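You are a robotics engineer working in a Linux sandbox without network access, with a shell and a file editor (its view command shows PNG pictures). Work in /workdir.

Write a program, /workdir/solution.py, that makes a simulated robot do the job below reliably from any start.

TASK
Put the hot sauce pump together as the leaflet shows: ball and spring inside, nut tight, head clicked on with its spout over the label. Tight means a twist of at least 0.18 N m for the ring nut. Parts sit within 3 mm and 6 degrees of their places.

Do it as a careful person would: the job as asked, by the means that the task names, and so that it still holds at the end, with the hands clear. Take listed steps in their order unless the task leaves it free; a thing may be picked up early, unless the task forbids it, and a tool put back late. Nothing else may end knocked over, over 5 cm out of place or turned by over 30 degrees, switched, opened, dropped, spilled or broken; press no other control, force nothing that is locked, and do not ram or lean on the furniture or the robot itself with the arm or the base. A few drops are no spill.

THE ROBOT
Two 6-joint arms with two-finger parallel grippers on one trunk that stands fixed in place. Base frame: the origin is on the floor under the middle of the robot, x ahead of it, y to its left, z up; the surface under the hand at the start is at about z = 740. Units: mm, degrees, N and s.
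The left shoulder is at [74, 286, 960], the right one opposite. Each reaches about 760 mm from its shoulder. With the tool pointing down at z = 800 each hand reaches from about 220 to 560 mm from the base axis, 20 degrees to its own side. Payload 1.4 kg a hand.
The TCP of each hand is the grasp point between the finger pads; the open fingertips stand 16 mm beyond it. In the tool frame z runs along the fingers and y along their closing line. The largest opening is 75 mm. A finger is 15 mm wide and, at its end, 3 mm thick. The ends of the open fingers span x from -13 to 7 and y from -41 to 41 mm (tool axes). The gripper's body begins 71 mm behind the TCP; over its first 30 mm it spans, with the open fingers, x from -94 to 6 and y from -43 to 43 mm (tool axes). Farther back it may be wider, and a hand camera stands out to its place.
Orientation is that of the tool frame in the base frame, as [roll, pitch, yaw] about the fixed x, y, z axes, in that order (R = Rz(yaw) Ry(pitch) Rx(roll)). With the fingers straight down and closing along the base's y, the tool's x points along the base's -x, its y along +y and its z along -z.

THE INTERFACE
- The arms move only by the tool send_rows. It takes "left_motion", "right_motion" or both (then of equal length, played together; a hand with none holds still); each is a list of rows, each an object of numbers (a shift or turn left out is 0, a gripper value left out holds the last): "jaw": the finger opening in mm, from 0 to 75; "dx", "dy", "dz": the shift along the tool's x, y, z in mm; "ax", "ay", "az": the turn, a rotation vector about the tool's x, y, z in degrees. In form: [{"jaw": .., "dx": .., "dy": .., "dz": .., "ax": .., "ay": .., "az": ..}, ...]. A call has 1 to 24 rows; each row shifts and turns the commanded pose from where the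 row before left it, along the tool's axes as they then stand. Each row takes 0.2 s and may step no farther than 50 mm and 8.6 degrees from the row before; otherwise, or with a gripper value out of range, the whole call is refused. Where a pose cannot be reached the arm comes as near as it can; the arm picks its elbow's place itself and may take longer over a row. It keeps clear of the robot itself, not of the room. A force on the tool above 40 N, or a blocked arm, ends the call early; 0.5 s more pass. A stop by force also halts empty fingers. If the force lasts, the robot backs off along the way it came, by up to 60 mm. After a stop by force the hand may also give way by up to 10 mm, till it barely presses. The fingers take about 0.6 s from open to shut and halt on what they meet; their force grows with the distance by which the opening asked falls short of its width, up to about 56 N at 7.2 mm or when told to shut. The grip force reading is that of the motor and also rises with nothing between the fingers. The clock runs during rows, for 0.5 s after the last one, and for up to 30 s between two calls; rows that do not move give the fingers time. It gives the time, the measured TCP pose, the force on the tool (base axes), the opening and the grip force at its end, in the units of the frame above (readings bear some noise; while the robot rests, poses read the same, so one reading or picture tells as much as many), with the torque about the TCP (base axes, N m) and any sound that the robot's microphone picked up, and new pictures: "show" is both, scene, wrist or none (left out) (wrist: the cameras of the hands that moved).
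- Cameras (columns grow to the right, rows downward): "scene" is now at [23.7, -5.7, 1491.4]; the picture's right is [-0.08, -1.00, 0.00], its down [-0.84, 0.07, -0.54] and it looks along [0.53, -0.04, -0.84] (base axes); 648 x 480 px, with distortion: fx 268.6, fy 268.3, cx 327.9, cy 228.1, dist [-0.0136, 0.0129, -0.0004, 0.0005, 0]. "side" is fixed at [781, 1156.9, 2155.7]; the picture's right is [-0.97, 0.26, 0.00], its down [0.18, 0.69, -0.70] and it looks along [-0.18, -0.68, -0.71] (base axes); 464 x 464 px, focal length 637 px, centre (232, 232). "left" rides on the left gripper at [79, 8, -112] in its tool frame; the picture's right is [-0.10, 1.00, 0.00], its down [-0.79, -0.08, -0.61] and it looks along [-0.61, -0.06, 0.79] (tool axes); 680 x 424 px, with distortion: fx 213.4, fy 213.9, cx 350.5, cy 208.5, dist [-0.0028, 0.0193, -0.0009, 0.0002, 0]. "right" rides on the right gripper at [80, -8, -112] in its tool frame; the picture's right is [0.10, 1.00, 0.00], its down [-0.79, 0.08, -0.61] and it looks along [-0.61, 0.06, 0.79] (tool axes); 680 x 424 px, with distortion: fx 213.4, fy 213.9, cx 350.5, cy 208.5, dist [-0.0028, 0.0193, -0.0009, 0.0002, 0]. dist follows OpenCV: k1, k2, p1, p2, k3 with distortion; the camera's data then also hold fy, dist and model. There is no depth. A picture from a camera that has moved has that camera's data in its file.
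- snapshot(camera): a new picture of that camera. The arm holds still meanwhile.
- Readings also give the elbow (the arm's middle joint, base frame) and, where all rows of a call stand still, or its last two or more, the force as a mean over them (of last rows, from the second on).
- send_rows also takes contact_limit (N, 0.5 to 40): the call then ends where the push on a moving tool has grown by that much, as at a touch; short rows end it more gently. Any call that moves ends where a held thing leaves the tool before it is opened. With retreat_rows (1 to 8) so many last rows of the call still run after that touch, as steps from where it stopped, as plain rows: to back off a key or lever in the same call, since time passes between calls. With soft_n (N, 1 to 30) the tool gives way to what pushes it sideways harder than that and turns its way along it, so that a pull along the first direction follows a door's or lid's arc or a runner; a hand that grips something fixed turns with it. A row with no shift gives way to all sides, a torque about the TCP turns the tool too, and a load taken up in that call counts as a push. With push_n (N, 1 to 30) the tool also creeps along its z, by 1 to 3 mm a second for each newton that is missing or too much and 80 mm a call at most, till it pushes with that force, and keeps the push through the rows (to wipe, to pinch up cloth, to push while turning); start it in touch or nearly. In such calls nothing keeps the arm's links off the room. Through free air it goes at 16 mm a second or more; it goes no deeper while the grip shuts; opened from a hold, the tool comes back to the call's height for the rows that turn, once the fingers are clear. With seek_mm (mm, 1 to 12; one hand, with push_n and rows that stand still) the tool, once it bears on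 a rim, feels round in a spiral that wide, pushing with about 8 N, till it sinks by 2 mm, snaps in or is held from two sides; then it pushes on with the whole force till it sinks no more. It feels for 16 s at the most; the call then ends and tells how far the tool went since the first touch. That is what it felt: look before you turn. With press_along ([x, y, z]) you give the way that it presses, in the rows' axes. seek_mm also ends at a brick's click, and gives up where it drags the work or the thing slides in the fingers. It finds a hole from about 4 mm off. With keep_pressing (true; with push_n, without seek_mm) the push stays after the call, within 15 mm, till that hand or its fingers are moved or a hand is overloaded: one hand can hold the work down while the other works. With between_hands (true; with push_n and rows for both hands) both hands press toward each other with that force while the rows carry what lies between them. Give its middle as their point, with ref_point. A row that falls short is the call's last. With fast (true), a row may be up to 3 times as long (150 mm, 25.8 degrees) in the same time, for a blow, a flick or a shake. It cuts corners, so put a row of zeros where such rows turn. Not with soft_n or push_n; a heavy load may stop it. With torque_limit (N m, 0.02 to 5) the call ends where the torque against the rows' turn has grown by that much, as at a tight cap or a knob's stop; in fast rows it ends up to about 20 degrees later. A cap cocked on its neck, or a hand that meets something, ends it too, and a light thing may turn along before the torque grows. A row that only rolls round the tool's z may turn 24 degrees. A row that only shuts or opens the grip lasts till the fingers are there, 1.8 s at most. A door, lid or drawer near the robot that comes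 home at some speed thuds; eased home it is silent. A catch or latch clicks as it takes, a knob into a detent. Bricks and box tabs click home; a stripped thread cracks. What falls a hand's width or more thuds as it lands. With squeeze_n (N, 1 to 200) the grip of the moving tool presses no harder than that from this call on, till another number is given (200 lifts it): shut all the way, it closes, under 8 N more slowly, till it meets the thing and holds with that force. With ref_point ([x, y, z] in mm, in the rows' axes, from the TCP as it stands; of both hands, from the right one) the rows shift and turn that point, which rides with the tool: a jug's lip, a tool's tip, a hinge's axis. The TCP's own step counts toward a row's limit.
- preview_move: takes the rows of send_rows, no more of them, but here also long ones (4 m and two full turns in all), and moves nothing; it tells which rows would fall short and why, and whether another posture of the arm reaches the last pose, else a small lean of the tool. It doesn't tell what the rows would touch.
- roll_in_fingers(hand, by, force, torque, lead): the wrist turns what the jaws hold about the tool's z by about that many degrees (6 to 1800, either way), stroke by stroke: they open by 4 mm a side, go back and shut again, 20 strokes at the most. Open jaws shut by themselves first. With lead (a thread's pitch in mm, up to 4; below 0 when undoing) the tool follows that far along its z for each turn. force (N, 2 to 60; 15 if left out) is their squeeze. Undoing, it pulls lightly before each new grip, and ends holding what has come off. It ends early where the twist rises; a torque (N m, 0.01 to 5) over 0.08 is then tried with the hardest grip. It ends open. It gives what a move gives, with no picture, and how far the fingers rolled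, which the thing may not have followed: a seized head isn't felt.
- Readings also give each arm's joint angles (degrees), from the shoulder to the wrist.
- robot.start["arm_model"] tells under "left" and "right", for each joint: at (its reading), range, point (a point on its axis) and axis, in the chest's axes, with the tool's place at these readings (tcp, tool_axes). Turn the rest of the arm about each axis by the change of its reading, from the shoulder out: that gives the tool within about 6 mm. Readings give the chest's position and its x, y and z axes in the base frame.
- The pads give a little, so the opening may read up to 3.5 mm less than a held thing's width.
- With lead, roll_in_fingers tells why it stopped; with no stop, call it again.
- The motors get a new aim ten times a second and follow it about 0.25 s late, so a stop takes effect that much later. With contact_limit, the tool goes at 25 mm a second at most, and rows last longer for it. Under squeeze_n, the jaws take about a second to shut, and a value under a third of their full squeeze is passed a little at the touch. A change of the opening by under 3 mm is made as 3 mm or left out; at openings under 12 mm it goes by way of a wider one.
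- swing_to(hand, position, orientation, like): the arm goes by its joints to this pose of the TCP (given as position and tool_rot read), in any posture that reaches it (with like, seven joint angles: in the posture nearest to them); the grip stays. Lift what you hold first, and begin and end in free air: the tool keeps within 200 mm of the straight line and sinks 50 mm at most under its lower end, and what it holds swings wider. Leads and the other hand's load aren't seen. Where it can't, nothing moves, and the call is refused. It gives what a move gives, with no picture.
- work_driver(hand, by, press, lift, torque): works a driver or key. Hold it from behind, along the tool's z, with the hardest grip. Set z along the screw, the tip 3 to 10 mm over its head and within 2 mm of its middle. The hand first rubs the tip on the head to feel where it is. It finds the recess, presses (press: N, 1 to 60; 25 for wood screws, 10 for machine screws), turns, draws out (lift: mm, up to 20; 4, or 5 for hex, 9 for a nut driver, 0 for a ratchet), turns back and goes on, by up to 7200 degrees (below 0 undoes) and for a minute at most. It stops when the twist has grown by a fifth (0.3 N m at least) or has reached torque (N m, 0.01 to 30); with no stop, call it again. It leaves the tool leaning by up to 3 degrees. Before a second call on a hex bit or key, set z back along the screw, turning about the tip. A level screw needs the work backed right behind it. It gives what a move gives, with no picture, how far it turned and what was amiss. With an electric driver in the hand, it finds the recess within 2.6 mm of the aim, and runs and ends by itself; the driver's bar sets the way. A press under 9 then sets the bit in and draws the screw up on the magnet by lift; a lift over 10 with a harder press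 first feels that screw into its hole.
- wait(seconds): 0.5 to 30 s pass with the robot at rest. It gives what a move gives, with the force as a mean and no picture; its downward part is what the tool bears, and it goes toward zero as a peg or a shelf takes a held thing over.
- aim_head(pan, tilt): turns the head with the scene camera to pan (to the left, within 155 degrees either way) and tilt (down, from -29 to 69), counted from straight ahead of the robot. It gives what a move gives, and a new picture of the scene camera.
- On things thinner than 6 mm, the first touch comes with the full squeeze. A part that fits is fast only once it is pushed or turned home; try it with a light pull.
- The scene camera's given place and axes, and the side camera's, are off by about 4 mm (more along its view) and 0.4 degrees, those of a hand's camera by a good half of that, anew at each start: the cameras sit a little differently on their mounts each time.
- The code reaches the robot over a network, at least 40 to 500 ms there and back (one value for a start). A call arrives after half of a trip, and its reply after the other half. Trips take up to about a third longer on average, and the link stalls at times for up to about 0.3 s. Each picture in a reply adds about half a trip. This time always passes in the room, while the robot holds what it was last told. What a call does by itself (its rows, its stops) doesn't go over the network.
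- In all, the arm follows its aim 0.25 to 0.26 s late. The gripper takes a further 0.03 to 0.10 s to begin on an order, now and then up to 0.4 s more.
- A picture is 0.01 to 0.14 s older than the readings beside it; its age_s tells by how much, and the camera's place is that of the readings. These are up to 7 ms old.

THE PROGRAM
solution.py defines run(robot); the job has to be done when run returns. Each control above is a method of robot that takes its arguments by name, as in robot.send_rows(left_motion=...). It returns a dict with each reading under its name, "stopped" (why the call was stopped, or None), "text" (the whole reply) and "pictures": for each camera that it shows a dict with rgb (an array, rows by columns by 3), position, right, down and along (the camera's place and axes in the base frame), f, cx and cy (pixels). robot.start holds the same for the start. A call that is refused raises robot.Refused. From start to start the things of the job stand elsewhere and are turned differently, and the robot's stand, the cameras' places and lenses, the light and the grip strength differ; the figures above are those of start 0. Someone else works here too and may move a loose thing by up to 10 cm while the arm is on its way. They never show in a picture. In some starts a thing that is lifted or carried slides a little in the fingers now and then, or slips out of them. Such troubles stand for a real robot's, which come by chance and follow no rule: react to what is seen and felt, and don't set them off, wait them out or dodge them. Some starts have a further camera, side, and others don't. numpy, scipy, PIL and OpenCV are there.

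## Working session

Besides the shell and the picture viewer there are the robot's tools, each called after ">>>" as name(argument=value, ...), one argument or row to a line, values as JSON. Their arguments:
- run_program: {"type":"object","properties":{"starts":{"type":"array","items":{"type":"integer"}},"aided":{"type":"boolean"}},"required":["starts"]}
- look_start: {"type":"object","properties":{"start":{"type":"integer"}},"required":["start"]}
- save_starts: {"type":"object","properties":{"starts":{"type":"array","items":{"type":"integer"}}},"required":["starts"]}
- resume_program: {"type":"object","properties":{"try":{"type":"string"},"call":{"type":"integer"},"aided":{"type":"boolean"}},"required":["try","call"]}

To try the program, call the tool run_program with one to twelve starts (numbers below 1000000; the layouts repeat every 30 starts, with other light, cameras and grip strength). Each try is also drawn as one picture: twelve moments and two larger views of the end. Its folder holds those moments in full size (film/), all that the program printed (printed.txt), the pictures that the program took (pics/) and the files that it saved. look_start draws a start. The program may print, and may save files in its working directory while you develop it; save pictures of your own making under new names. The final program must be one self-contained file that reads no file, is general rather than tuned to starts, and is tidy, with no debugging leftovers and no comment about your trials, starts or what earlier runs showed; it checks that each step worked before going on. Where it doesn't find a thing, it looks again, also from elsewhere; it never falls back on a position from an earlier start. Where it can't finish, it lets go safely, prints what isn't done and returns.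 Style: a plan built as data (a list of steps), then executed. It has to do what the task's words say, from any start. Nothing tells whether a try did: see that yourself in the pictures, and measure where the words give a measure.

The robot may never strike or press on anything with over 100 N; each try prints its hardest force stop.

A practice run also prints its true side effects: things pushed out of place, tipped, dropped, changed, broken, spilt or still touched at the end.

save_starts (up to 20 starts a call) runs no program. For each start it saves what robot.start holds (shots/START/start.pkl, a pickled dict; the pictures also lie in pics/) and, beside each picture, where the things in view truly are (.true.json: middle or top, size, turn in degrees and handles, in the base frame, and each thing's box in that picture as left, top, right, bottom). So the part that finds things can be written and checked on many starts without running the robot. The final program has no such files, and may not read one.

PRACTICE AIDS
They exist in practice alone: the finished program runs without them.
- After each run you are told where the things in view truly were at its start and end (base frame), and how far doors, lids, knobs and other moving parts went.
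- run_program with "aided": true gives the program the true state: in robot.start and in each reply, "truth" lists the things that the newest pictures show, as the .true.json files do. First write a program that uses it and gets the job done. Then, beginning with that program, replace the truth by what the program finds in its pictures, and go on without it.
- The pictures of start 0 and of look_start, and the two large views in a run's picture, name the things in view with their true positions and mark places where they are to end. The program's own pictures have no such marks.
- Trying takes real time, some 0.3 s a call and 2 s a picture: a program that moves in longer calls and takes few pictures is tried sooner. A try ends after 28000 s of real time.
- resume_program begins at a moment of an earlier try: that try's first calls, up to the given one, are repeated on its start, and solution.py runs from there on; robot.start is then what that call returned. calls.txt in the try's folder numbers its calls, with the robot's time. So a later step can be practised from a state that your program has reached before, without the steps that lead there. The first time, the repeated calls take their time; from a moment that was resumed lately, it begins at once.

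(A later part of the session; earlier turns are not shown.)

```bash
cd /workdir && cat src/m_assembly.py
```

```text
# --------------------------------------------------------------------------- putting the pump together

BLOCKED = 5.2           # a part that stays this far above its aim rests on something
JUST_RELEASED = (1.5, 1.5, 3.0, 1.5, 1.5, 3.0)
ON_THE_RIM = (2.5, 2.5, 2.5, 2.5, 2.5, 1.0)
LID_LEAN = 1.8          # a lid that leans more than this has an edge on the jar's rim
LID_SEAT = 105.0
LID_SLIDE = 11.0
LID_PRESS = 5.0
CLEAR_FIT = 0.48
SEATED = (0.6, 0.6, 0.3, 0.2, 0.2, 4.0)
# Parts whose outline is lost in the barrel: the radius and height of a ring in there that each of them lights up,
# and how bright that ring's shaded half is then at least, against that of the barrel's wall.
INSIDE = {BALL: (3.0, 18.0, 0.4), SPRING: (11.5, 29.0, 0.42)}
NUT_TORQUE = 0.25
NUT_GUARD = 0.4
NUT_PITCH = 3.0
NUT_SQUEEZE = 25.0
NUT_PRESS = 8.0
NUT_STROKE = 120.0
NUT_LAST_STROKE = 40.0
NUT_LEVELS = (25.0, 16.0)       # on the thread's start, and home
HEAD_PUSHES = (10, 16, 21, 25, 29, 33, 37, 44, 52, 60)
SPOUT_PLAY = 2.5
HEAD_LEANS = (1.8, 2.3, math.inf, math.inf)     # how far the head may lean at each look


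@dataclass
class Fitting:
    """How a part goes to its place. Each level is a height of the part's foot in the frame of its base."""
    part: str
    base: str
    mouth: float            # the level at which it is lined up, just short of entering
    play: float             # how far off the axis it may be there
    way: tuple              # the levels that it has to get down to
    further: tuple          # levels that it is taken to if it goes freely; it drops the rest of the way
    seat: float
    guide: str = None       # the part on whose axis it is lined up, if that is not its base
    steepest: float = 20.0  # the tool's greatest tilt


class Worker(Handler):
    def __init__(self, robot):
        super().__init__(robot)
        self.released = np.zeros(3)     # how far off its seat's axis the latest part was let go
        self.entered = set()            # the parts that were last let go at their places
        self.clicked = False

    def level(self, base, height, spin=0.0, guide=None):
        """The upright pose at a level, in line with the middle of the guide's top, turned from the jar by the spin."""
        world, guide = self.world, guide or base
        place = flat(carry(world.pose(guide), KINDS[guide].height * Z)) + (world.pose(base)[2, 3] + height) * Z
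        return frame(place, on_table(world.pose(JAR))[:3, :3] @ turn(spin * Z))

    def fetch(self, fitting):
        """A move that takes a part to its place; where there is none, the part is first stood within easy reach."""
        name, last = fitting.part, (fitting.mouth, *fitting.way, *fitting.further)[-1]
        goals = [self.level(fitting.base, last, spin) for spin in np.arange(0, 360, KINDS[name].symmetry or 360)]

        def direct(pose):
            takings = self.planner.takings(name, pose, fitting.steepest)
            return self.planner.best_move(name, takings, goals, fitting.mouth - last + 20)

        for _ in range(6):
            self.locate_all()
            move = direct(self.world.pose(name))
            if move.hand:
                return move
            hands = [hand for hand in HANDS if reach_to(hand, goals[0][:3, 3]) < 450]
            self.relay(name, hands or HANDS, onward=lambda pose: direct(pose).cost)
        raise Trouble(f"the {name} cannot be brought to the jar")

    def insert(self, fitting, move):
        """Line the held part up and lower it, trying again where it catches."""
        hand, name, root = move.hand, fitting.part, self.world.root(JAR)
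        spin = turn_of(self.level(JAR, 0)[:3, :3].T @ move.goal()[:3, :3])[2]
        spin -= wrap(spin, KINDS[name].symmetry or 1)

        def goal(height):
            return self.level(fitting.base, height, spin, fitting.guide)

        def bring(height, **options):
            """Ease the part to a level; gives what it misses that by."""
            self.rig.ease(hand, self.tool_for(name, goal(height)), show="wrist", **options)
            if height >= fitting.mouth:
                self.rig.learn_sag(hand)
            self.eyes.study(hand, name if name in INSIDE else None)
            self.check_hold(hand, name)
            self.note("brought", height, self.miss(name, goal(height)))
            return self.miss(name, goal(height))

        def sinks(height):
            return bring(height, pace=1.5, shake=0.9, fade=6)[2] < BLOCKED

        def feels_in(height):
            self.rig.feel_down(hand)
            self.eyes.look(hand)
            return sinks(height)

        for attempt in range(5):
            looks = 2 if attempt or name == LID else 1
            jar_seen = self.inspect(hand, name, self.tool_for(name, goal(fitting.mouth + 20)), looks)
            bring(fitting.mouth + 20, pace=10, fade=8)
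            if not jar_seen and self.eyes.scores.get(root, 0) < GOOD_FIT:
                self.give_lost(root)
            for tries in range(8):
                miss = bring(fitting.mouth)
                if norm(miss[:2]) < fitting.play * (1 + 0.1 * tries) and abs(miss[2]) < 3:
                    break
            if all(sinks(height) or ((attempt or name == HEAD) and feels_in(height)) for height in fitting.way):
                all(map(sinks, fitting.further))
                return
            bring(fitting.mouth + 20, pace=3)
        raise Trouble(f"the {name} does not go in")

    def press_home(self, hand, fitting):
        """Press the held head down, harder and harder, until it clicks on."""
        rig, name, seat = self.rig, fitting.part, self.level(fitting.base, fitting.seat)
        tool = self.tool_for(name, seat)
        for push in HEAD_PUSHES:
            try:
                rig.ease(hand, tool, shake=0.3, fade=4, force=-push * Z)
            except Trouble:
                rig.anchor(hand)
            self.note("pressed", push, rig.reply[hand + "_wrist_force"], rig.sounds)
            self.check_hold(hand, name)
            if "snap" in rig.sounds or "click" in rig.sounds:
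                break
        else:
            self.settle(hand, moved(tool, 9 * Z), pace=2)
            if self.miss(name, self.level(fitting.base, fitting.seat))[2] > BLOCKED:
                raise Trouble(f"the {name} does not click on")
        self.clicked = True
        self.world.put(name, self.level(fitting.base, fitting.seat), JUST_RELEASED, fitting.base)
        rig.ease(hand, moved(tool, Z), fade=8)

    def install(self, fitting):
        """Take a part to its place and let go of it there."""
        name, world, move = fitting.part, self.world, self.fetch(fitting)
        self.note("fit", name, move.hand, move.cost, angle_between(move.grip[:3, 2], -Z))
        self.entered.discard(name)
        self.pick(name, move)
        self.rig.sounds = ""
        try:
            self.insert(fitting, move)
            if name == HEAD:
                self.press_home(move.hand, fitting)
        except Trouble:
            off_axis = flat(self.miss(name, self.level(fitting.base, 0))) if fitting.base in world.known() else 99 * X
            if self.holds(move.hand) or norm(off_axis) > 12:
                self.planner.failed.append((move.hand, move.tool))
                raise
            print(f"The {name} slipped out over its place.")
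        seat = self.level(fitting.base, fitting.seat)
        self.released = np.clip(flat(self.miss(name, seat)), -0.8, 0.8)
        self.entered.add(name)
        self.eyes.ignored |= {name} & set(INSIDE)
        self.let_go(move.hand, name, moved(seat, self.released), JUST_RELEASED, fitting.base)

    def shows_inside(self, name):
        """Look straight down the barrel; tells whether a part shows in it."""
        world, top, options = self.world, self.level(BARREL, 104)[:3, 3], []
        for hand in HANDS:
            axes = pointing(HEADINGS[:, None], (-10, -20)).reshape(-1, 3, 3)
            tools = frames(top + 140 * Z - axes @ world.nodes[camera_of(hand)].pose[:3, 3], axes)
            costs = self.planner.costs(hand, tools, 0, OPEN, self.planner.obstacles())
            options.append((costs.min() + 5 * self.is_parked(hand), hand, tools[costs.argmin()]))
        cost, hand, tool = min(options, key=lambda option: option[0])
        if not np.isfinite(cost):
            return False
        self.go_to(hand, tool)
        view, barrel = self.eyes.view, world.seen_from(BARREL, camera_of(hand))[0]
        radius, height, least = INSIDE[name]
        rings = [sampled(view.colour, view.pixels(carry(barrel, r * spokes(24) + z * Z))).mean(1)
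                 for r, z in ((radius, height), (14.2, 70))]
        ring, wall = ndimage.uniform_filter1d(rings, 13, mode="wrap").min(1)
        self.note("inside", name, ring / wall, wall, self.eyes.scores)
        return ring > least * wall

    def is_amiss(self, fitting):
        miss = self.miss(fitting.part, self.level(fitting.base, fitting.seat))
        return norm(miss[:3]) > 6 or norm(miss[3:5]) > (LID_LEAN if fitting.part == LID else 7)

    def shows_outside(self, fitting):
        """Tell whether the latest picture shows a part on its seat, or else one of a few others shows it near that."""
        name = fitting.part
        if self.eyes.scores.get(name, 0) < GLIMPSE or self.is_amiss(fitting):
            self.world.loosen(name, JUST_RELEASED)
            for stop in self.best_outlooks(carry(self.world.pose(name), 45 * spokes(8) + KINDS[name].height * Z), 3):
                self.tour([stop])
                if self.eyes.scores.get(name, 0) > GLIMPSE:
                    break
        return self.eyes.scores.get(name, 0) > GLIMPSE

    def shows_lid(self):
        """Look at the lid until two pictures show it well, and with that how it leans; tells whether any showed it."""
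        scores = []
        self.world.loosen(LID, ON_THE_RIM)
        for stop in self.best_outlooks(carry(self.world.pose(JAR), RIM), 5):
            self.tour([stop])
            scores.append(self.eyes.scores.get(LID, 0))
            self.note("lid", scores[-1], self.miss(LID, self.level(JAR, 105)))
            if sum(score > CLEAR_FIT for score in scores) == 2:
                break
        return max(scores) > GOOD_FIT

    def confirm(self, fitting):
        """Make sure that a part is seen on its seat."""
        name, world = fitting.part, self.world
        seen = self.shows_lid() if name == LID else self.shows_inside(name) if name in INSIDE else self.shows_outside(fitting)
        amiss = self.is_amiss(fitting) and (name == LID or self.eyes.scores.get(name, 0) > CLEAR_FIT)
        self.note("confirm", name, seen, self.eyes.scores.get(name), self.miss(name, self.level(fitting.base, fitting.seat)))
        self.eyes.ignored.discard(name)
        if not seen:
            self.lose(name)
            raise Trouble(f"the {name} does not show at its place")
        if amiss or (name == HEAD and not self.clicked):
            world.put(name, world.pose(name), JUST_RELEASED)
            raise Trouble(f"the {name} does not sit right")

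    def fit(self, fitting):
        """Put a part in its place; one that was let go there and is nowhere else is in, even if it does not show.
        Once the lid is on, the jar and the parts are tracked by it."""
        name, world = fitting.part, self.world
        self.locate(world.root(JAR))
        if name not in self.entered or name in (LID, HEAD) or self.search(name):
            if world.nodes[name].parent != fitting.base:
                self.install(fitting)
            if name != HEAD or not self.clicked:
                self.confirm(fitting)
        if name == LID:
            jar = on_table(world.pose(LID))
            world.put(LID, moved(jar, fitting.seat * Z), ON_TABLE)
            world.put(JAR, jar, np.full(6, 0.01), LID)
        else:
            world.put(name, moved(self.level(fitting.base, fitting.seat), self.released), SEATED, fitting.base)
        self.eyes.ignored |= {JAR, name} - {LID, BARREL, PLUNGER, HEAD}

    def stroke_nut(self, hand, degrees):
        """Turn the nut once, bearing down so that the lid stays in the jar; tells whether its twist stopped the hand."""
        rig, start, bound = self.rig, self.rig.target(hand), False
        steady = dict(pace=24, shake=0, fade=2)
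        rig.set_jaw(hand, 0, squeeze_n=NUT_SQUEEZE)
        rig.ease(hand, start, force=-NUT_PRESS * Z, **steady)
        end = start @ frame(degrees * NUT_PITCH / 360 * Z, turn(degrees * Z))
        try:
            rig.ease(hand, end, force=-NUT_PRESS * Z, torque_limit=NUT_GUARD, **steady)
        except Trouble:
            bound = True
        turned = turn_of(inverse(start) @ self.world.pose(hand))[2]
        rig.ease(hand, rig.target(hand), **steady)
        self.release_nut(hand, turned)
        return bound

    def twist_nut(self, hand):
        """Try the full twist on the nut; tells whether it was reached."""
        reply = self.rig.take(self.rig.robot.roll_in_fingers(
            hand=hand, by=NUT_LAST_STROKE, force=NUT_SQUEEZE, torque=NUT_TORQUE, lead=NUT_PITCH))
        self.rig.lose_aim(hand)
        self.world.loosen(LID, ON_THE_RIM)
        self.release_nut(hand, reply["fingers rolled"])
        return "twist" in (reply["stopped"] or "")

    def release_nut(self, hand, turned):
        pose = self.world.nodes[NUT].pose
        pose[2, 3] = np.clip(pose[2, 3] - turned * NUT_PITCH / 360, NUT_LEVELS[1], NUT_LEVELS[0])
        self.note("turned", turned, pose[2, 3], self.rig.sounds)
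        self.rig.set_jaw(hand, OPEN)
        self.rig.anchor(hand)

    def over_nut(self, heading, above=0.0):
        return frame(carry(self.world.pose(NUT), (KINDS[NUT].height + above) * Z), pointing(heading, 0))

    def nut_hand(self):
        """The hand that is nearer to the nut, and its heading toward that."""
        place = self.world.pose(NUT)[:3, 3]
        hand = min(HANDS, key=lambda hand: reach_to(hand, place))
        return hand, bearing(place - SHOULDER[hand])

    def reach_nut(self, hand, heading):
        self.rig.set_jaw(hand, OPEN)
        self.go_to(hand, self.over_nut(heading, HOVER))
        self.expect(hand, LID)
        self.settle(hand, self.over_nut(heading))

    def centre_on_nut(self, hand, heading):
        """Turn the open fingers round the nut to a heading, watching the lid."""
        for tries_left in (2, 1, 0):
            self.settle(hand, self.over_nut(heading), pace=24)
            if self.eyes.scores.get(LID, 0) < GOOD_FIT and tries_left:
                self.withdraw(hand)
                self.expect(hand, LID)
            elif norm(gap(self.world.pose(hand), self.over_nut(heading))[:3]) < 2:
                break

    def tighten(self):
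        """Screw the nut down until its twist stops the fingers twice running; if it binds early, back it off."""
        def degrees_to(level):
            return (self.world.nodes[NUT].pose[2, 3] - level) * 360 / NUT_PITCH

        self.locate(LID)
        (hand, heading), stops = self.nut_hand(), 0
        self.reach_nut(hand, heading)
        for _ in range(25):
            stroke = min(degrees_to(NUT_LEVELS[1]) - NUT_LAST_STROKE / 2, NUT_STROKE)
            last = stops or stroke < 15
            self.centre_on_nut(hand, heading + (NUT_LAST_STROKE if last else stroke) / 2)
            stops = stops + 1 if (self.twist_nut(hand) if last else self.stroke_nut(hand, stroke)) else 0
            if stops == 2:
                break
        cocked = stops == 2 and degrees_to(NUT_LEVELS[1]) > 400
        for _ in range(cocked * (1 - math.floor(degrees_to(NUT_LEVELS[0]) / NUT_STROKE))):
            self.centre_on_nut(hand, heading - NUT_STROKE / 2)
            self.stroke_nut(hand, -NUT_STROKE)
        self.centre_on_nut(hand, heading)
        self.withdraw(hand)
        if cocked or stops < 2:
            raise Trouble("the nut binds early" if cocked else "the nut does not tighten")

    def slide_lid(self, way):
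        """Take the nut, with a finger on each side of the spout's place, and rub the lid along the jar's rim."""
        rig, (hand, heading) = self.rig, self.nut_hand()
        heading += wrap(bearing(self.world.pose(LID)[:3, 1]) - heading, 180)
        self.reach_nut(hand, heading)
        self.centre_on_nut(hand, heading)
        start = rig.target(hand)
        rig.set_jaw(hand, 0, squeeze_n=NUT_SQUEEZE)
        rig.ease(hand, moved(start, LID_SLIDE * way - 3 * Z), pace=0.8, force=-LID_PRESS * Z)
        rig.goal[hand] = self.world.posture(hand)
        rig.ease(hand, rig.target(hand), shake=0.4, fade=4)
        rig.set_jaw(hand, OPEN)
        self.world.slacken(LID)
        self.world.loosen(LID, ON_THE_RIM)
        self.withdraw(hand)

    def square_lid(self):
        """Make sure that the lid is still down in the jar. One with an edge on the rim is slid toward its lower side;
        one that lies level but seems too high is slid each way once, for an edge to drop in."""
        world, untried = self.world, [Y, X]
        for _ in range(6):
            self.locate(LID)
            if not self.shows_lid():
                self.give_lost(LID)
            lid = world.pose(LID)
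            seat = moved(on_table(lid), LID_SEAT * Z)
            self.note("square", gap(lid, seat))
            if angle_between(lid[:3, 2], Z) > LID_LEAN:
                self.slide_lid(unit(flat(lid[:3, 2])))
            elif lid[2, 3] > seat[2, 3] + BLOCKED and untried:
                self.slide_lid(seat[:3, :3] @ untried.pop())
            else:
                world.put(LID, seat, ON_TABLE)
                return
        raise Trouble("the lid does not go down into the jar")

    def look_across_spout(self, hand):
        """Look at the head from beside its spout; a view along the spout hides how that rises or falls."""
        head, camera = self.world.pose(HEAD), self.world.nodes[camera_of(hand)].pose[:3, 3]
        axes = pointing(HEADINGS[::3, None], (-30, -15, 0, 15, 30)).reshape(-1, 3, 3)
        tools = frames(carry(head, (0, -35, 19)) - 65 * axes[:, :, 2], axes)
        sideways = np.abs(unit(axes @ (camera - 65 * Z)) @ head[:3, 0])
        costs = self.planner.costs(hand, tools, 0, OPEN, self.planner.obstacles()) - 100 * sideways
        if np.isfinite(costs.min()):
            self.go_to(hand, tools[costs.argmin()])

    def aim_spout(self):
        """Look at the head from two sides, and set it straight while it leans or its spout is not over the label."""
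        rig, world = self.rig, self.world
        for lean in HEAD_LEANS:
            self.locate(LID)
            move = self.planner.best_move(HEAD, self.planner.takings(HEAD, world.pose(HEAD), 20), [self.level(HEAD, 0)], 0)
            if not move.hand:
                raise Trouble("neither hand can reach the head")
            world.loosen(HEAD, JUST_RELEASED)
            rig.set_jaw(move.hand, OPEN)
            self.look_across_spout(move.hand)
            self.go_to(move.hand, world.pose(HEAD) @ move.grip @ frame(-HOVER * Z))
            self.expect(move.hand, HEAD)
            height = world.nodes[HEAD].pose[2, 3]
            miss = self.miss(HEAD, self.level(LID, height))
            self.note("spout", miss, height)
            if abs(miss[5]) < SPOUT_PLAY and norm(miss[3:5]) < lean:
                return
            self.close_on(HEAD, move)
            rig.ease(move.hand, self.level(LID, height) @ inverse(world.pose(HEAD)) @ world.pose(move.hand))
            self.let_go(move.hand, HEAD, self.level(LID, height), SEATED, LID)
        raise Trouble("the spout does not stay over the label")

    def clear_hands(self):
        for hand in HANDS:
            self.park(hand)

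    def give_up(self):
        self.recover()
        self.clear_hands()
```

```bash
cd /workdir && cat src/f_world.py src/i_eyes.py src/e_view.py
```

```text
# --------------------------------------------------------------------------- what is known, as a Kalman filter
# Its state holds each arm's joint errors (lasting offsets, and play that changes with every move),
# each camera's seat on its hand, and each thing's pose on what carries it.

JOINT_OFFSET = np.array([1.0, 1.0, 1.0, 2.2, 2.2, 2.2])
JOINT_PLAY = np.array([0.18, 0.08, 0.08, 0.1, 0.1, 0.12])
CAMERA_SEAT = (2.2, 2.2, 2.2, 0.3, 0.3, 0.3)
ON_TABLE = (8.0, 8.0, 0.15, 0.1, 0.1, 4.0)
PROPPED = (8.0, 8.0, 6.0, 7.0, 7.0, 4.0)
JOSTLED = np.array([5.0, 5.0, 0.05, 0.05, 0.05, 3.0])
SLID = np.array([2.0, 0.4, 3.0, 1.0, 6.0, 4.0])
GOOD_FIT = 0.36
GLIMPSE = 0.22
CLOSE_RANGE = 220.0     # within this the ball shows a plain outline too
WORK_AREA = np.array([(190.0, -660.0), (860.0, 560.0)])


def camera_of(hand):
    return hand + " camera"


@dataclass
class Node:
    slot: slice
    parent: str = None
    pose: np.ndarray = None


class World:
    def __init__(self):
        names = [camera_of(hand) for hand in HANDS] + list(KINDS)
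        self.nodes = {hand: Node(slice(12 * i, 12 * i + 12)) for i, hand in enumerate(HANDS)}
        self.nodes.update({name: Node(slice(24 + 6 * i, 30 + 6 * i)) for i, name in enumerate(names)})
        self.cov = np.diag(np.r_[JOINT_OFFSET, JOINT_PLAY, JOINT_OFFSET, JOINT_PLAY, np.ones(6 * len(names))] ** 2)
        self.joints = {}
        self.error = {hand: np.zeros(12) for hand in HANDS}
        self.table = WORK_AREA      # two opposite corners of the part of it that is table top

    def within_table(self, points):
        """How far inside the table's edges each point lies."""
        return np.minimum(points[..., :2] - self.table[0], self.table[1] - points[..., :2]).min(-1)

    def known(self):
        return [name for name in KINDS if self.root(name) in HANDS or self.nodes[self.root(name)].pose is not None]

    def standing(self):
        return [name for name in self.known() if self.root(name) not in HANDS]

    def held_by(self, hand):
        return next((name for name in self.known() if self.nodes[name].parent == hand), None)

    def root(self, name):
        parent = self.nodes[name].parent
        return name if parent is None else self.root(parent)

    def posture(self, hand):
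        return self.joints[hand] + self.error[hand][:6] + self.error[hand][6:]

    def pose(self, name):
        if name is None:
            return np.eye(4)
        if name in HANDS:
            return tool_pose(name, self.posture(name))
        return self.pose(self.nodes[name].parent) @ self.nodes[name].pose

    def put(self, name, pose, spread, parent=None):
        """Set a pose anew, given in the base frame, with spreads along and about its parent's axes."""
        node = self.nodes[name]
        node.parent, node.pose = parent, inverse(self.pose(parent)) @ pose
        self.cov[node.slot, :] = self.cov[:, node.slot] = 0
        self.loosen(name, spread)

    def loosen(self, name, spread):
        slot = self.nodes[name].slot
        self.cov[slot, slot] += np.diag(np.square(spread)) if np.ndim(spread) == 1 else spread

    def slacken(self, name, size=1.0):
        """Allow for an arm having bent, or for a thing having slid in the fingers or been jostled where it stands."""
        node = self.nodes[name]
        if name in HANDS:
            self.loosen(name, size * np.r_[np.zeros(6), 2.5 * JOINT_PLAY])
        elif node.parent in HANDS:
            about_tcp = np.eye(6)
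            about_tcp[:3, 3:] = np.radians(np.cross(np.eye(3), node.pose[:3, 3] - 8 * Z)).T
            self.loosen(name, about_tcp @ np.diag(np.square(size * SLID)) @ about_tcp.T)
        else:
            self.loosen(name, size * JOSTLED)

    def forget(self, name):
        self.nodes[name].parent = self.nodes[name].pose = None

    def adopt(self, other):
        self.nodes, self.cov, self.error = other.nodes, other.cov, other.error

    def arm_moved(self, hand, joints, shaken=False, drift=0.008):
        travel = np.abs(joints - self.joints.get(hand, joints))
        kept = np.r_[np.ones(6), np.exp(-(travel + 2.0 * shaken) / 0.4)]
        slot = self.nodes[hand].slot
        self.joints[hand] = joints
        self.error[hand] *= kept
        self.cov[slot, :] *= kept[:, None]
        self.cov[:, slot] *= kept
        play = np.sqrt(JOINT_PLAY ** 2 * (1 - kept[6:] ** 2) + 0.02 ** 2)
        self.loosen(hand, np.r_[np.full(6, drift * math.sqrt(travel.sum())), play])

    def revisit(self, shot):
        """Take the arm to stand as it stood for an earlier picture."""
        self.arm_moved(shot.hand, shot.joints, drift=0.0)
        self.slacken(shot.hand, 0.7)

    def camera_at(self, shot):
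        return tool_pose(shot.hand, shot.joints + self.error[shot.hand][:6]) @ self.nodes[camera_of(shot.hand)].pose

    def motion(self, name, point):
        """How a point that rides on a node shifts and turns with each element of the state."""
        rates = np.zeros((6, len(self.cov)))
        while name is not None:
            node = self.nodes[name]
            if name in HANDS:
                for i, (place, axes) in enumerate(joint_frames(name, self.posture(name))):
                    axis = joint_sign(name, i) * axes[:, JOINT_AXIS[i]]
                    column = np.r_[np.radians(np.cross(axis, point - place)), axis]
                    rates[:, node.slot.start + i] = rates[:, node.slot.start + 6 + i] = column
            else:
                axes, lever = self.pose(node.parent)[:3, :3], point - self.pose(name)[:3, 3]
                rates[:, node.slot] = np.block([[axes, np.radians(np.cross(axes.T, lever)).T], [0 * axes, axes]])
            name = node.parent
        return rates

    def seen_from(self, name, observer):
        """A node's pose in another's frame, and how that is nudged by each element of the state."""
        pose, base = self.pose(name), self.pose(observer)
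        rates = self.motion(name, pose[:3, 3]) - self.motion(observer, pose[:3, 3])
        return inverse(base) @ pose, np.kron(np.eye(2), base[:3, :3].T) @ rates

    def blockers(self, camera, name):
        """The other things that may stand in the line of sight to this one."""
        eye = self.pose(camera)
        target = carry(inverse(eye) @ self.pose(name), Z * KINDS[name].height / 2)
        found = []
        for other in self.known():
            pose = inverse(eye) @ self.pose(other)
            middle = carry(pose, Z * KINDS[other].height / 2)
            nearest = target * np.clip(middle @ target / (target @ target), 0, 1)
            sizes = [math.hypot(KINDS[n].radius, KINDS[n].height / 2) for n in (name, other)]
            if other != name and norm(middle - nearest) < sum(sizes):
                found.append((KINDS[other].shape, inverse(pose)))
        return found

    def fit(self, view, hand, name, shape=None):
        """Fit a thing where it is expected in a hand's picture."""
        expected, rates = self.seen_from(name, camera_of(hand))
        blockers = [] if shape else self.blockers(camera_of(hand), name)
        spread = rates @ self.cov @ rates.T + self.doubt(name, expected)
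        shapes = [shape or KINDS[name].shape]
        if name == BALL and norm(expected[:3, 3]) < CLOSE_RANGE:
            shapes.append(Shape(shapes[0].solids))
        return max((fit_shape(view, each, expected, spread, blockers) for each in shapes), key=lambda fit: fit.score)

    def absorb(self, hand, name, fit):
        """Take in a fit that was made just now."""
        expected, rates = self.seen_from(name, camera_of(hand))
        spread = rates @ self.cov @ rates.T + self.doubt(name, expected)
        gain = self.cov @ rates.T @ np.linalg.inv(np.eye(6) + fit.weight @ spread)
        change = gain @ fit.pull
        self.cov -= gain @ fit.weight @ rates @ self.cov
        self.cov = (self.cov + self.cov.T) / 2
        for key, node in self.nodes.items():
            if key in HANDS:
                self.error[key] += change[node.slot]
            elif node.pose is not None:
                node.pose = nudged(node.pose, change[node.slot])

    def doubt(self, name, pose):
        """Covariance of the errors that remain in a fit however many edges it has. They grow with the range,
        and are greater for a small thing half hidden by the fingers."""
        distance, ray = norm(pose[:3, 3]), unit(pose[:3, 3])
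        across, along, turned = max(distance, 120) / 900, distance / (25 if name == BALL else 80 if name == HEAD else 350), 0.15
        if self.nodes[name].parent in HANDS and name not in BULKY:
            across, along, turned = (0.8, 7.0, 3.0) if KINDS[name].shape.tint is WIRY else (0.3, 3.0, 1.5)
        doubt = np.diag(np.repeat([across, turned], 3) ** 2)
        doubt[:3, :3] += np.outer(ray, ray) * along ** 2
        return doubt


# --------------------------------------------------------------------------- looking

TRACKING_RANGE = 430.0


class Eyes:
    def __init__(self, rig, world):
        self.rig, self.world = rig, world
        self.finger_fits = dict.fromkeys(HANDS, 0)
        self.view, self.scores, self.open_view = None, {}, {}
        self.ignored = {LEAFLET}
        for hand in HANDS:
            picture = rig.reply["pictures"][hand]
            axes = Rotation.from_matrix(np.c_[picture["right"], picture["down"], picture["along"]]).as_matrix()
            seat = inverse(rig.read_pose(hand)) @ frame(picture["position"], axes)
            world.put(camera_of(hand), world.pose(hand) @ seat, CAMERA_SEAT, hand)

    def develop(self, hand):
        """The hand's picture in the latest reply, with its own gripper left out."""
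        world, opening = self.world, self.rig.width(hand)
        view = View(self.rig.reply["pictures"][hand])
        if self.finger_fits[hand] < 4 and opening > 70:
            fit = world.fit(view, hand, hand, finger_outline(opening))
            if fit.score > 0.55:
                world.absorb(hand, hand, fit)
                self.finger_fits[hand] += 1
        view.cover([carry(inverse(world.nodes[camera_of(hand)].pose), hull) for hull in gripper_hulls(opening)])
        if opening > 70:
            self.open_view[hand] = view
        return view

    def study(self, hand, ignore=None):
        """Bring what is known up to date from the latest picture; gives the score of each thing that it should show."""
        world = self.world
        self.view, self.scores = self.develop(hand), {}
        for name in world.known():
            eye = inverse(world.seen_from(name, camera_of(hand))[0])[:3, 3]
            edge_on = name == JAR and eye[2] < KINDS[JAR].height + 20
            if name not in self.ignored and name != ignore and norm(eye) < TRACKING_RANGE and not edge_on:
                self.track(hand, name)
        return self.scores

    def track(self, hand, name, closely=False):
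        """Fit a thing where it is expected; if it is loose and fits badly there, also a little way off.
        A held thing looks the same in every picture, so its fit counts only when asked for or when it has slid."""
        world, parent = self.world, self.world.nodes[name].parent
        fit, news = world.fit(self.view, hand, name), closely or parent != hand
        if fit.edges is None or fit.edges.share < 0.2:
            return
        if (fit.score < 0.68 or fit.surprise > 3.5) and parent not in KINDS:
            strict = world.cov.copy()
            steepness = unit(world.pose(camera_of(hand))[:3, 3] - world.pose(name)[:3, 3])[2]
            world.slacken(name, 1.0 if parent else min(steepness / 0.55, 1.0) ** 2)
            if parent != hand and max(self.scores.values(), default=0) < 0.68:
                world.slacken(hand)
            shifted = world.fit(self.view, hand, name)
            turned = norm(gap(shifted.pose, world.seen_from(name, camera_of(hand))[0])[3:]) if parent == hand else 0.0
            if shifted.score > max(fit.score + (0.08 if fit.surprise < 3.5 else -0.02), np.interp(turned, (3, 12), (0.48, 0.62))):
                fit, news = shifted, True
            else:
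                world.cov = strict
        self.scores[name] = fit.score
        if news and fit.score > GOOD_FIT:
            world.absorb(hand, name, fit)

    def look(self, hand):
        self.rig.hold(hand, show="wrist")
        return self.study(hand)


# --------------------------------------------------------------------------- fitting shapes to pictures

EDGE_NOISE = 0.45       # px
OUTLINE_BIAS = 0.25     # px by which blur may swell or shrink a whole outline
WIRY_BIAS = 2.0         # the same for an outline of texture
FARFETCHED = 6.0        # standard deviations from the expected pose beyond which a fit is not believed


def sampled(image, pixels):
    """The image's values at any array of pixel places."""
    places = np.asarray(pixels, np.float32).reshape(-1, 2)
    rows = np.zeros((len(places) // 512 + 1, 512, 2), np.float32)
    rows.reshape(-1, 2)[:len(places)] = places
    values = cv2.remap(image, rows, None, cv2.INTER_LINEAR).reshape((-1,) + image.shape[2:])
    return values[:len(places)].reshape(np.shape(pixels)[:-1] + image.shape[2:])


def step_up(value, threshold, softness):
    return np.clip(0.5 + (value - threshold) / (2 * softness), 0, 1)


def disc(size):
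    return cv2.getStructuringElement(cv2.MORPH_ELLIPSE, (size, size))


class View:
    """One picture of a hand's camera. Points are given in the camera's frame."""

    def __init__(self, picture):
        self.focal = np.array([picture["f"], picture.get("fy", picture["f"])], float)
        self.centre = np.array([picture["cx"], picture["cy"]], float)
        self.lens = np.array(picture.get("dist", np.zeros(5)), float)
        self.colour = cv2.GaussianBlur(picture["rgb"].astype(np.float32), (0, 0), 0.7)
        self.slope = np.dstack([cv2.Sobel(self.colour, -1, *order, ksize=1) / 2 for order in ((1, 0), (0, 1))])
        self.busy = np.sqrt(2 * (self.slope ** 2).mean(2))
        self.knee = max(2.2, 2.5 * float(np.median(self.busy)))
        self.free = np.ones(self.busy.shape, np.uint8)

    def texture(self, contrast):
        """Near 1 in and between edges of this contrast that lie close together, near 0 on smooth or blue surfaces."""
        not_blue = cv2.dilate(step_up(self.colour[..., 0] / (self.colour[..., 2] + 1), 0.78, 0.08), np.ones((3, 3)))
        edgy = not_blue * self.busy ** 2 / (self.busy ** 2 + (contrast * self.knee) ** 2)
        closed = cv2.morphologyEx(edgy, cv2.MORPH_CLOSE, disc(7))
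        return cv2.GaussianBlur(closed, (0, 0), 0.8)

    @cached_property
    def wiry(self):
        return self.texture(2.5)

    def pixels(self, points):
        p = points[..., :2] / np.maximum(points[..., 2:], 1.0)
        x, y = p[..., :1], p[..., 1:]
        k1, k2, p1, p2, k3 = self.lens
        r = np.minimum(x * x + y * y, 5.0)
        skew = np.concatenate([2 * p1 * x * y + p2 * (r + 2 * x * x), p1 * (r + 2 * y * y) + 2 * p2 * x * y], -1)
        return (p * (1 + r * (k1 + r * (k2 + r * k3))) + skew) * self.focal + self.centre

    def cover(self, hulls):
        """Leave out the parts of the picture that show these convex pieces."""
        for hull in hulls:
            cv2.fillConvexPoly(self.free, cv2.convexHull(np.round(self.pixels(hull)).astype(np.int32)), 0)
        self.free = cv2.erode(self.free, np.ones((5, 5), np.uint8))

    def shows(self, points):
        pixels = np.round(self.pixels(points)).astype(int)
        inside = (points[..., 2] > 20) & (pixels >= 4).all(-1) & (pixels < np.array(self.free.shape[::-1]) - 4).all(-1)
        inside &= np.linalg.norm(points[..., :2], axis=-1) < 2 * points[..., 2]
        pixels[~inside] = 0
        return inside & (self.free[pixels[..., 1], pixels[..., 0]] > 0)

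    def strength(self, pixels, normals, outline, tint):
        """How much of an edge lies across each normal, at each of the places given for it (edge, place, 2)."""
        if tint is WIRY:
            inner, outer = (sampled(self.wiry, pixels + beyond * normals) for beyond in (0.3, 2.3))
            return 8 * self.knee * np.maximum(inner - outer, 0)
        dx, dy = sampled(self.slope[..., :3], pixels), sampled(self.slope[..., 3:], pixels)
        nx, ny = normals[..., :1], normals[..., 1:]
        across, along = dx * nx + dy * ny, dy * nx - dx * ny
        value = np.sqrt((across ** 2).mean(-1)) - 0.7 * np.sqrt((along ** 2).mean(-1))
        return np.where(outline & (across @ np.array(tint, np.float32) > 0), 0, np.maximum(value, 0))


@dataclass
class Edges:
    """A shape's edge points that a view should show."""
    points: np.ndarray
    pixels: np.ndarray
    normals: np.ndarray
    outline: np.ndarray
    share: float


def edges_in(view, shape, pose, blockers=(), spacing=2.5):
    eye = inverse(pose)[:3, 3]
    points, tangents, outward, outline = shape.edges(eye, max(1.0, spacing * norm(eye) / view.focal[0]))
    facing = shape.depth(eye, points + 0.15 * outward + 0.3 * unit(eye - points)) < 0.05
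    points, tangents, outward, outline = points[facing], tangents[facing], outward[facing], outline[facing]
    outline = outline > (shape.depth(eye, eye + 3 * (points + 0.7 * outward - eye)) > 0.05)
    if shape.tint is WIRY:
        points, tangents, outward, outline = points[outline], tangents[outline], outward[outline], outline[outline]
    ahead = carry(pose, points)
    seen = view.shows(ahead)
    for other, back in blockers:
        if seen.any():
            seen[seen] = other.depth(back[:3, 3], carry(back, ahead[seen])) < 0.8
    pixels = view.pixels(ahead[seen])
    normals = unit(view.pixels(carry(pose, points[seen] + 0.1 * tangents[seen])) - pixels)[:, ::-1] * (-1, 1)
    side = ((view.pixels(carry(pose, points[seen] + 0.1 * outward[seen])) - pixels) * normals).sum(1)
    return Edges(points[seen], pixels, normals * np.sign(side)[:, None], outline[seen], seen.sum() / max(len(seen), 1))


def nearest_edges(view, edges, tint, reach):
    """For each edge point the offset along its normal to the likeliest edge in the picture, and its weight."""
    offsets = np.arange(-math.ceil(2.5 * reach) - 1, math.ceil(2.5 * reach) + 2.0)
    places = edges.pixels[:, None] + offsets[:, None] * edges.normals[:, None]
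    value = view.strength(places, edges.normals[:, None], edges.outline[:, None], tint)
    inner = value[:, 1:-1]
    weight = ((inner >= value[:, :-2]) & (inner > value[:, 2:])) * inner ** 2 / (inner ** 2 + view.knee ** 2)
    i, j = np.arange(len(value)), (weight * np.exp(-0.5 * (offsets[1:-1] / reach) ** 2)).argmax(1)
    a, b, c = value[i, j], value[i, j + 1], value[i, j + 2]
    return offsets[j + 1] + np.clip(0.5 * (a - c) / np.minimum(a - 2 * b + c, -1e-6), -0.5, 0.5), weight[i, j]


def pixel_rates(view, edges, pose):
    """How far each edge point moves along its normal as the pose is nudged."""
    ahead = carry(pose, edges.points)
    lateral = edges.normals * view.focal / ahead[:, 2:]
    rates = np.c_[lateral, -(lateral * ahead[:, :2]).sum(1) / ahead[:, 2]]
    return np.c_[rates, np.radians(np.cross(ahead - pose[:3, 3], rates))]


@dataclass
class Fit:
    """A shape fitted to a view. For a step s from the expected pose, its misfit is s.weight.s - 2 pull.s."""
    pose: np.ndarray
    score: float = 0.0
    weight: np.ndarray = None
    pull: np.ndarray = None
    edges: Edges = None
    surprise: float = 0.0       # standard deviations from the expected pose


def fit_from(view, shape, pose, expected, spread, blockers, reaches):
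    prior = np.zeros((7, 7))
    prior[:6, :6], prior[6, 6] = np.linalg.inv(spread), (WIRY_BIAS if shape.tint is WIRY else OUTLINE_BIAS) ** -2
    bias = 0.0
    for reach in reaches:
        edges = edges_in(view, shape, pose, blockers)
        if len(edges.points) < 6:
            return Fit(pose)
        offsets, strength = nearest_edges(view, edges, shape.tint, reach)
        rates, step = np.c_[pixel_rates(view, edges, pose), edges.outline], np.r_[np.zeros(6), bias]
        so_far = np.r_[gap(pose, expected), 0.0]
        for _ in range(3):
            weights = strength / (1 + ((rates @ step - offsets) / (0.6 * reach)) ** 2) / EDGE_NOISE ** 2
            weight, pull = rates.T @ (rates * weights[:, None]), rates.T @ (weights * offsets)
            step = np.linalg.solve(weight + prior, pull - prior @ so_far)
        pose, bias = nudged(pose, step[:6]), step[6]
    surprise = math.sqrt(gap(pose, expected) @ prior[:6, :6] @ gap(pose, expected))
    if surprise > FARFETCHED:
        return Fit(expected, edges=edges)
    score = float(np.mean(strength * np.exp(-0.5 * ((rates @ step - offsets) / (0.9 if shape.tint is WIRY else 0.6)) ** 2)))
    pull = pull + weight @ so_far
    through_bias = weight[:6, 6] / (weight[6, 6] + prior[6, 6])
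    weight, pull = weight[:6, :6] - np.outer(through_bias, weight[6, :6]), pull[:6] - through_bias * pull[6]
    return Fit(pose, score, weight, pull, edges, surprise)


def likely_shifts(view, shape, pose, spread, blockers):
    """The likeliest nudges of the pose, within its spread, that slide the shape's image onto edges."""
    edges = edges_in(view, shape, pose, blockers, 4.0)
    if len(edges.points) < 5:
        return []
    middle = carry(pose, edges.points).mean(0)
    rates = pixel_rates(view, Edges(np.tile(edges.points.mean(0), (2, 1)), None, np.eye(2), None, 1), pose)
    scatter = rates @ spread @ rates.T + 0.3 * np.eye(2)
    reach = np.minimum(3.2 * np.sqrt(np.diag(scatter)), 45.0)
    if reach.max() < 3.5:
        return [np.zeros(6)]
    stride = 1.0 if reach.max() < 15 or middle[2] > 12 * np.ptp(edges.points, axis=0).max() else 1.5
    grid = np.stack(np.meshgrid(*[stride * np.arange(-int(r / stride), int(r / stride) + 1) for r in reach]), -1)
    pick = slice(None, None, len(edges.points) // 90 + 1)
    value = view.strength(edges.pixels[pick, None, None] + grid, edges.normals[pick, None, None],
                          edges.outline[pick, None, None], shape.tint)
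    value = cv2.GaussianBlur((value / (value + 1.5 * view.knee)).mean(0), (0, 0), 0.9)
    value *= np.exp(-0.02 * np.einsum("...i,ij,...j", grid, np.linalg.inv(scatter), grid))
    peaks = np.argwhere(value == ndimage.maximum_filter(value, 5))
    peaks = sorted(map(tuple, peaks), key=lambda p: -value[p])[:3]
    return [spread @ rates.T @ np.linalg.solve(scatter, grid[p]) for p in peaks if value[p] >= 0.6 * value[peaks[0]]]


def fit_shape(view, shape, expected, spread, blockers=()):
    """The best fit of a shape whose pose is expected with this covariance."""
    edges = edges_in(view, shape, expected, blockers, 6.0)
    if len(edges.points) < 4:
        return Fit(expected)
    rates = pixel_rates(view, edges, expected)
    doubt = math.sqrt(np.einsum("ij,jk,ik->i", rates, spread, rates).max())
    widest = min(doubt, 0.08 * np.ptp(edges.pixels, axis=0).max())
    reaches = [r for r in (6, 4, 3, 2) if r < 1.5 * widest] + [1.4, 1, 1]
    fits = [fit_from(view, shape, nudged(expected, step), expected, spread, blockers, reaches)
            for step in likely_shifts(view, shape, expected, spread, blockers)]
    return max(fits + [Fit(expected, edges=edges)], key=lambda fit: fit.score)
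```

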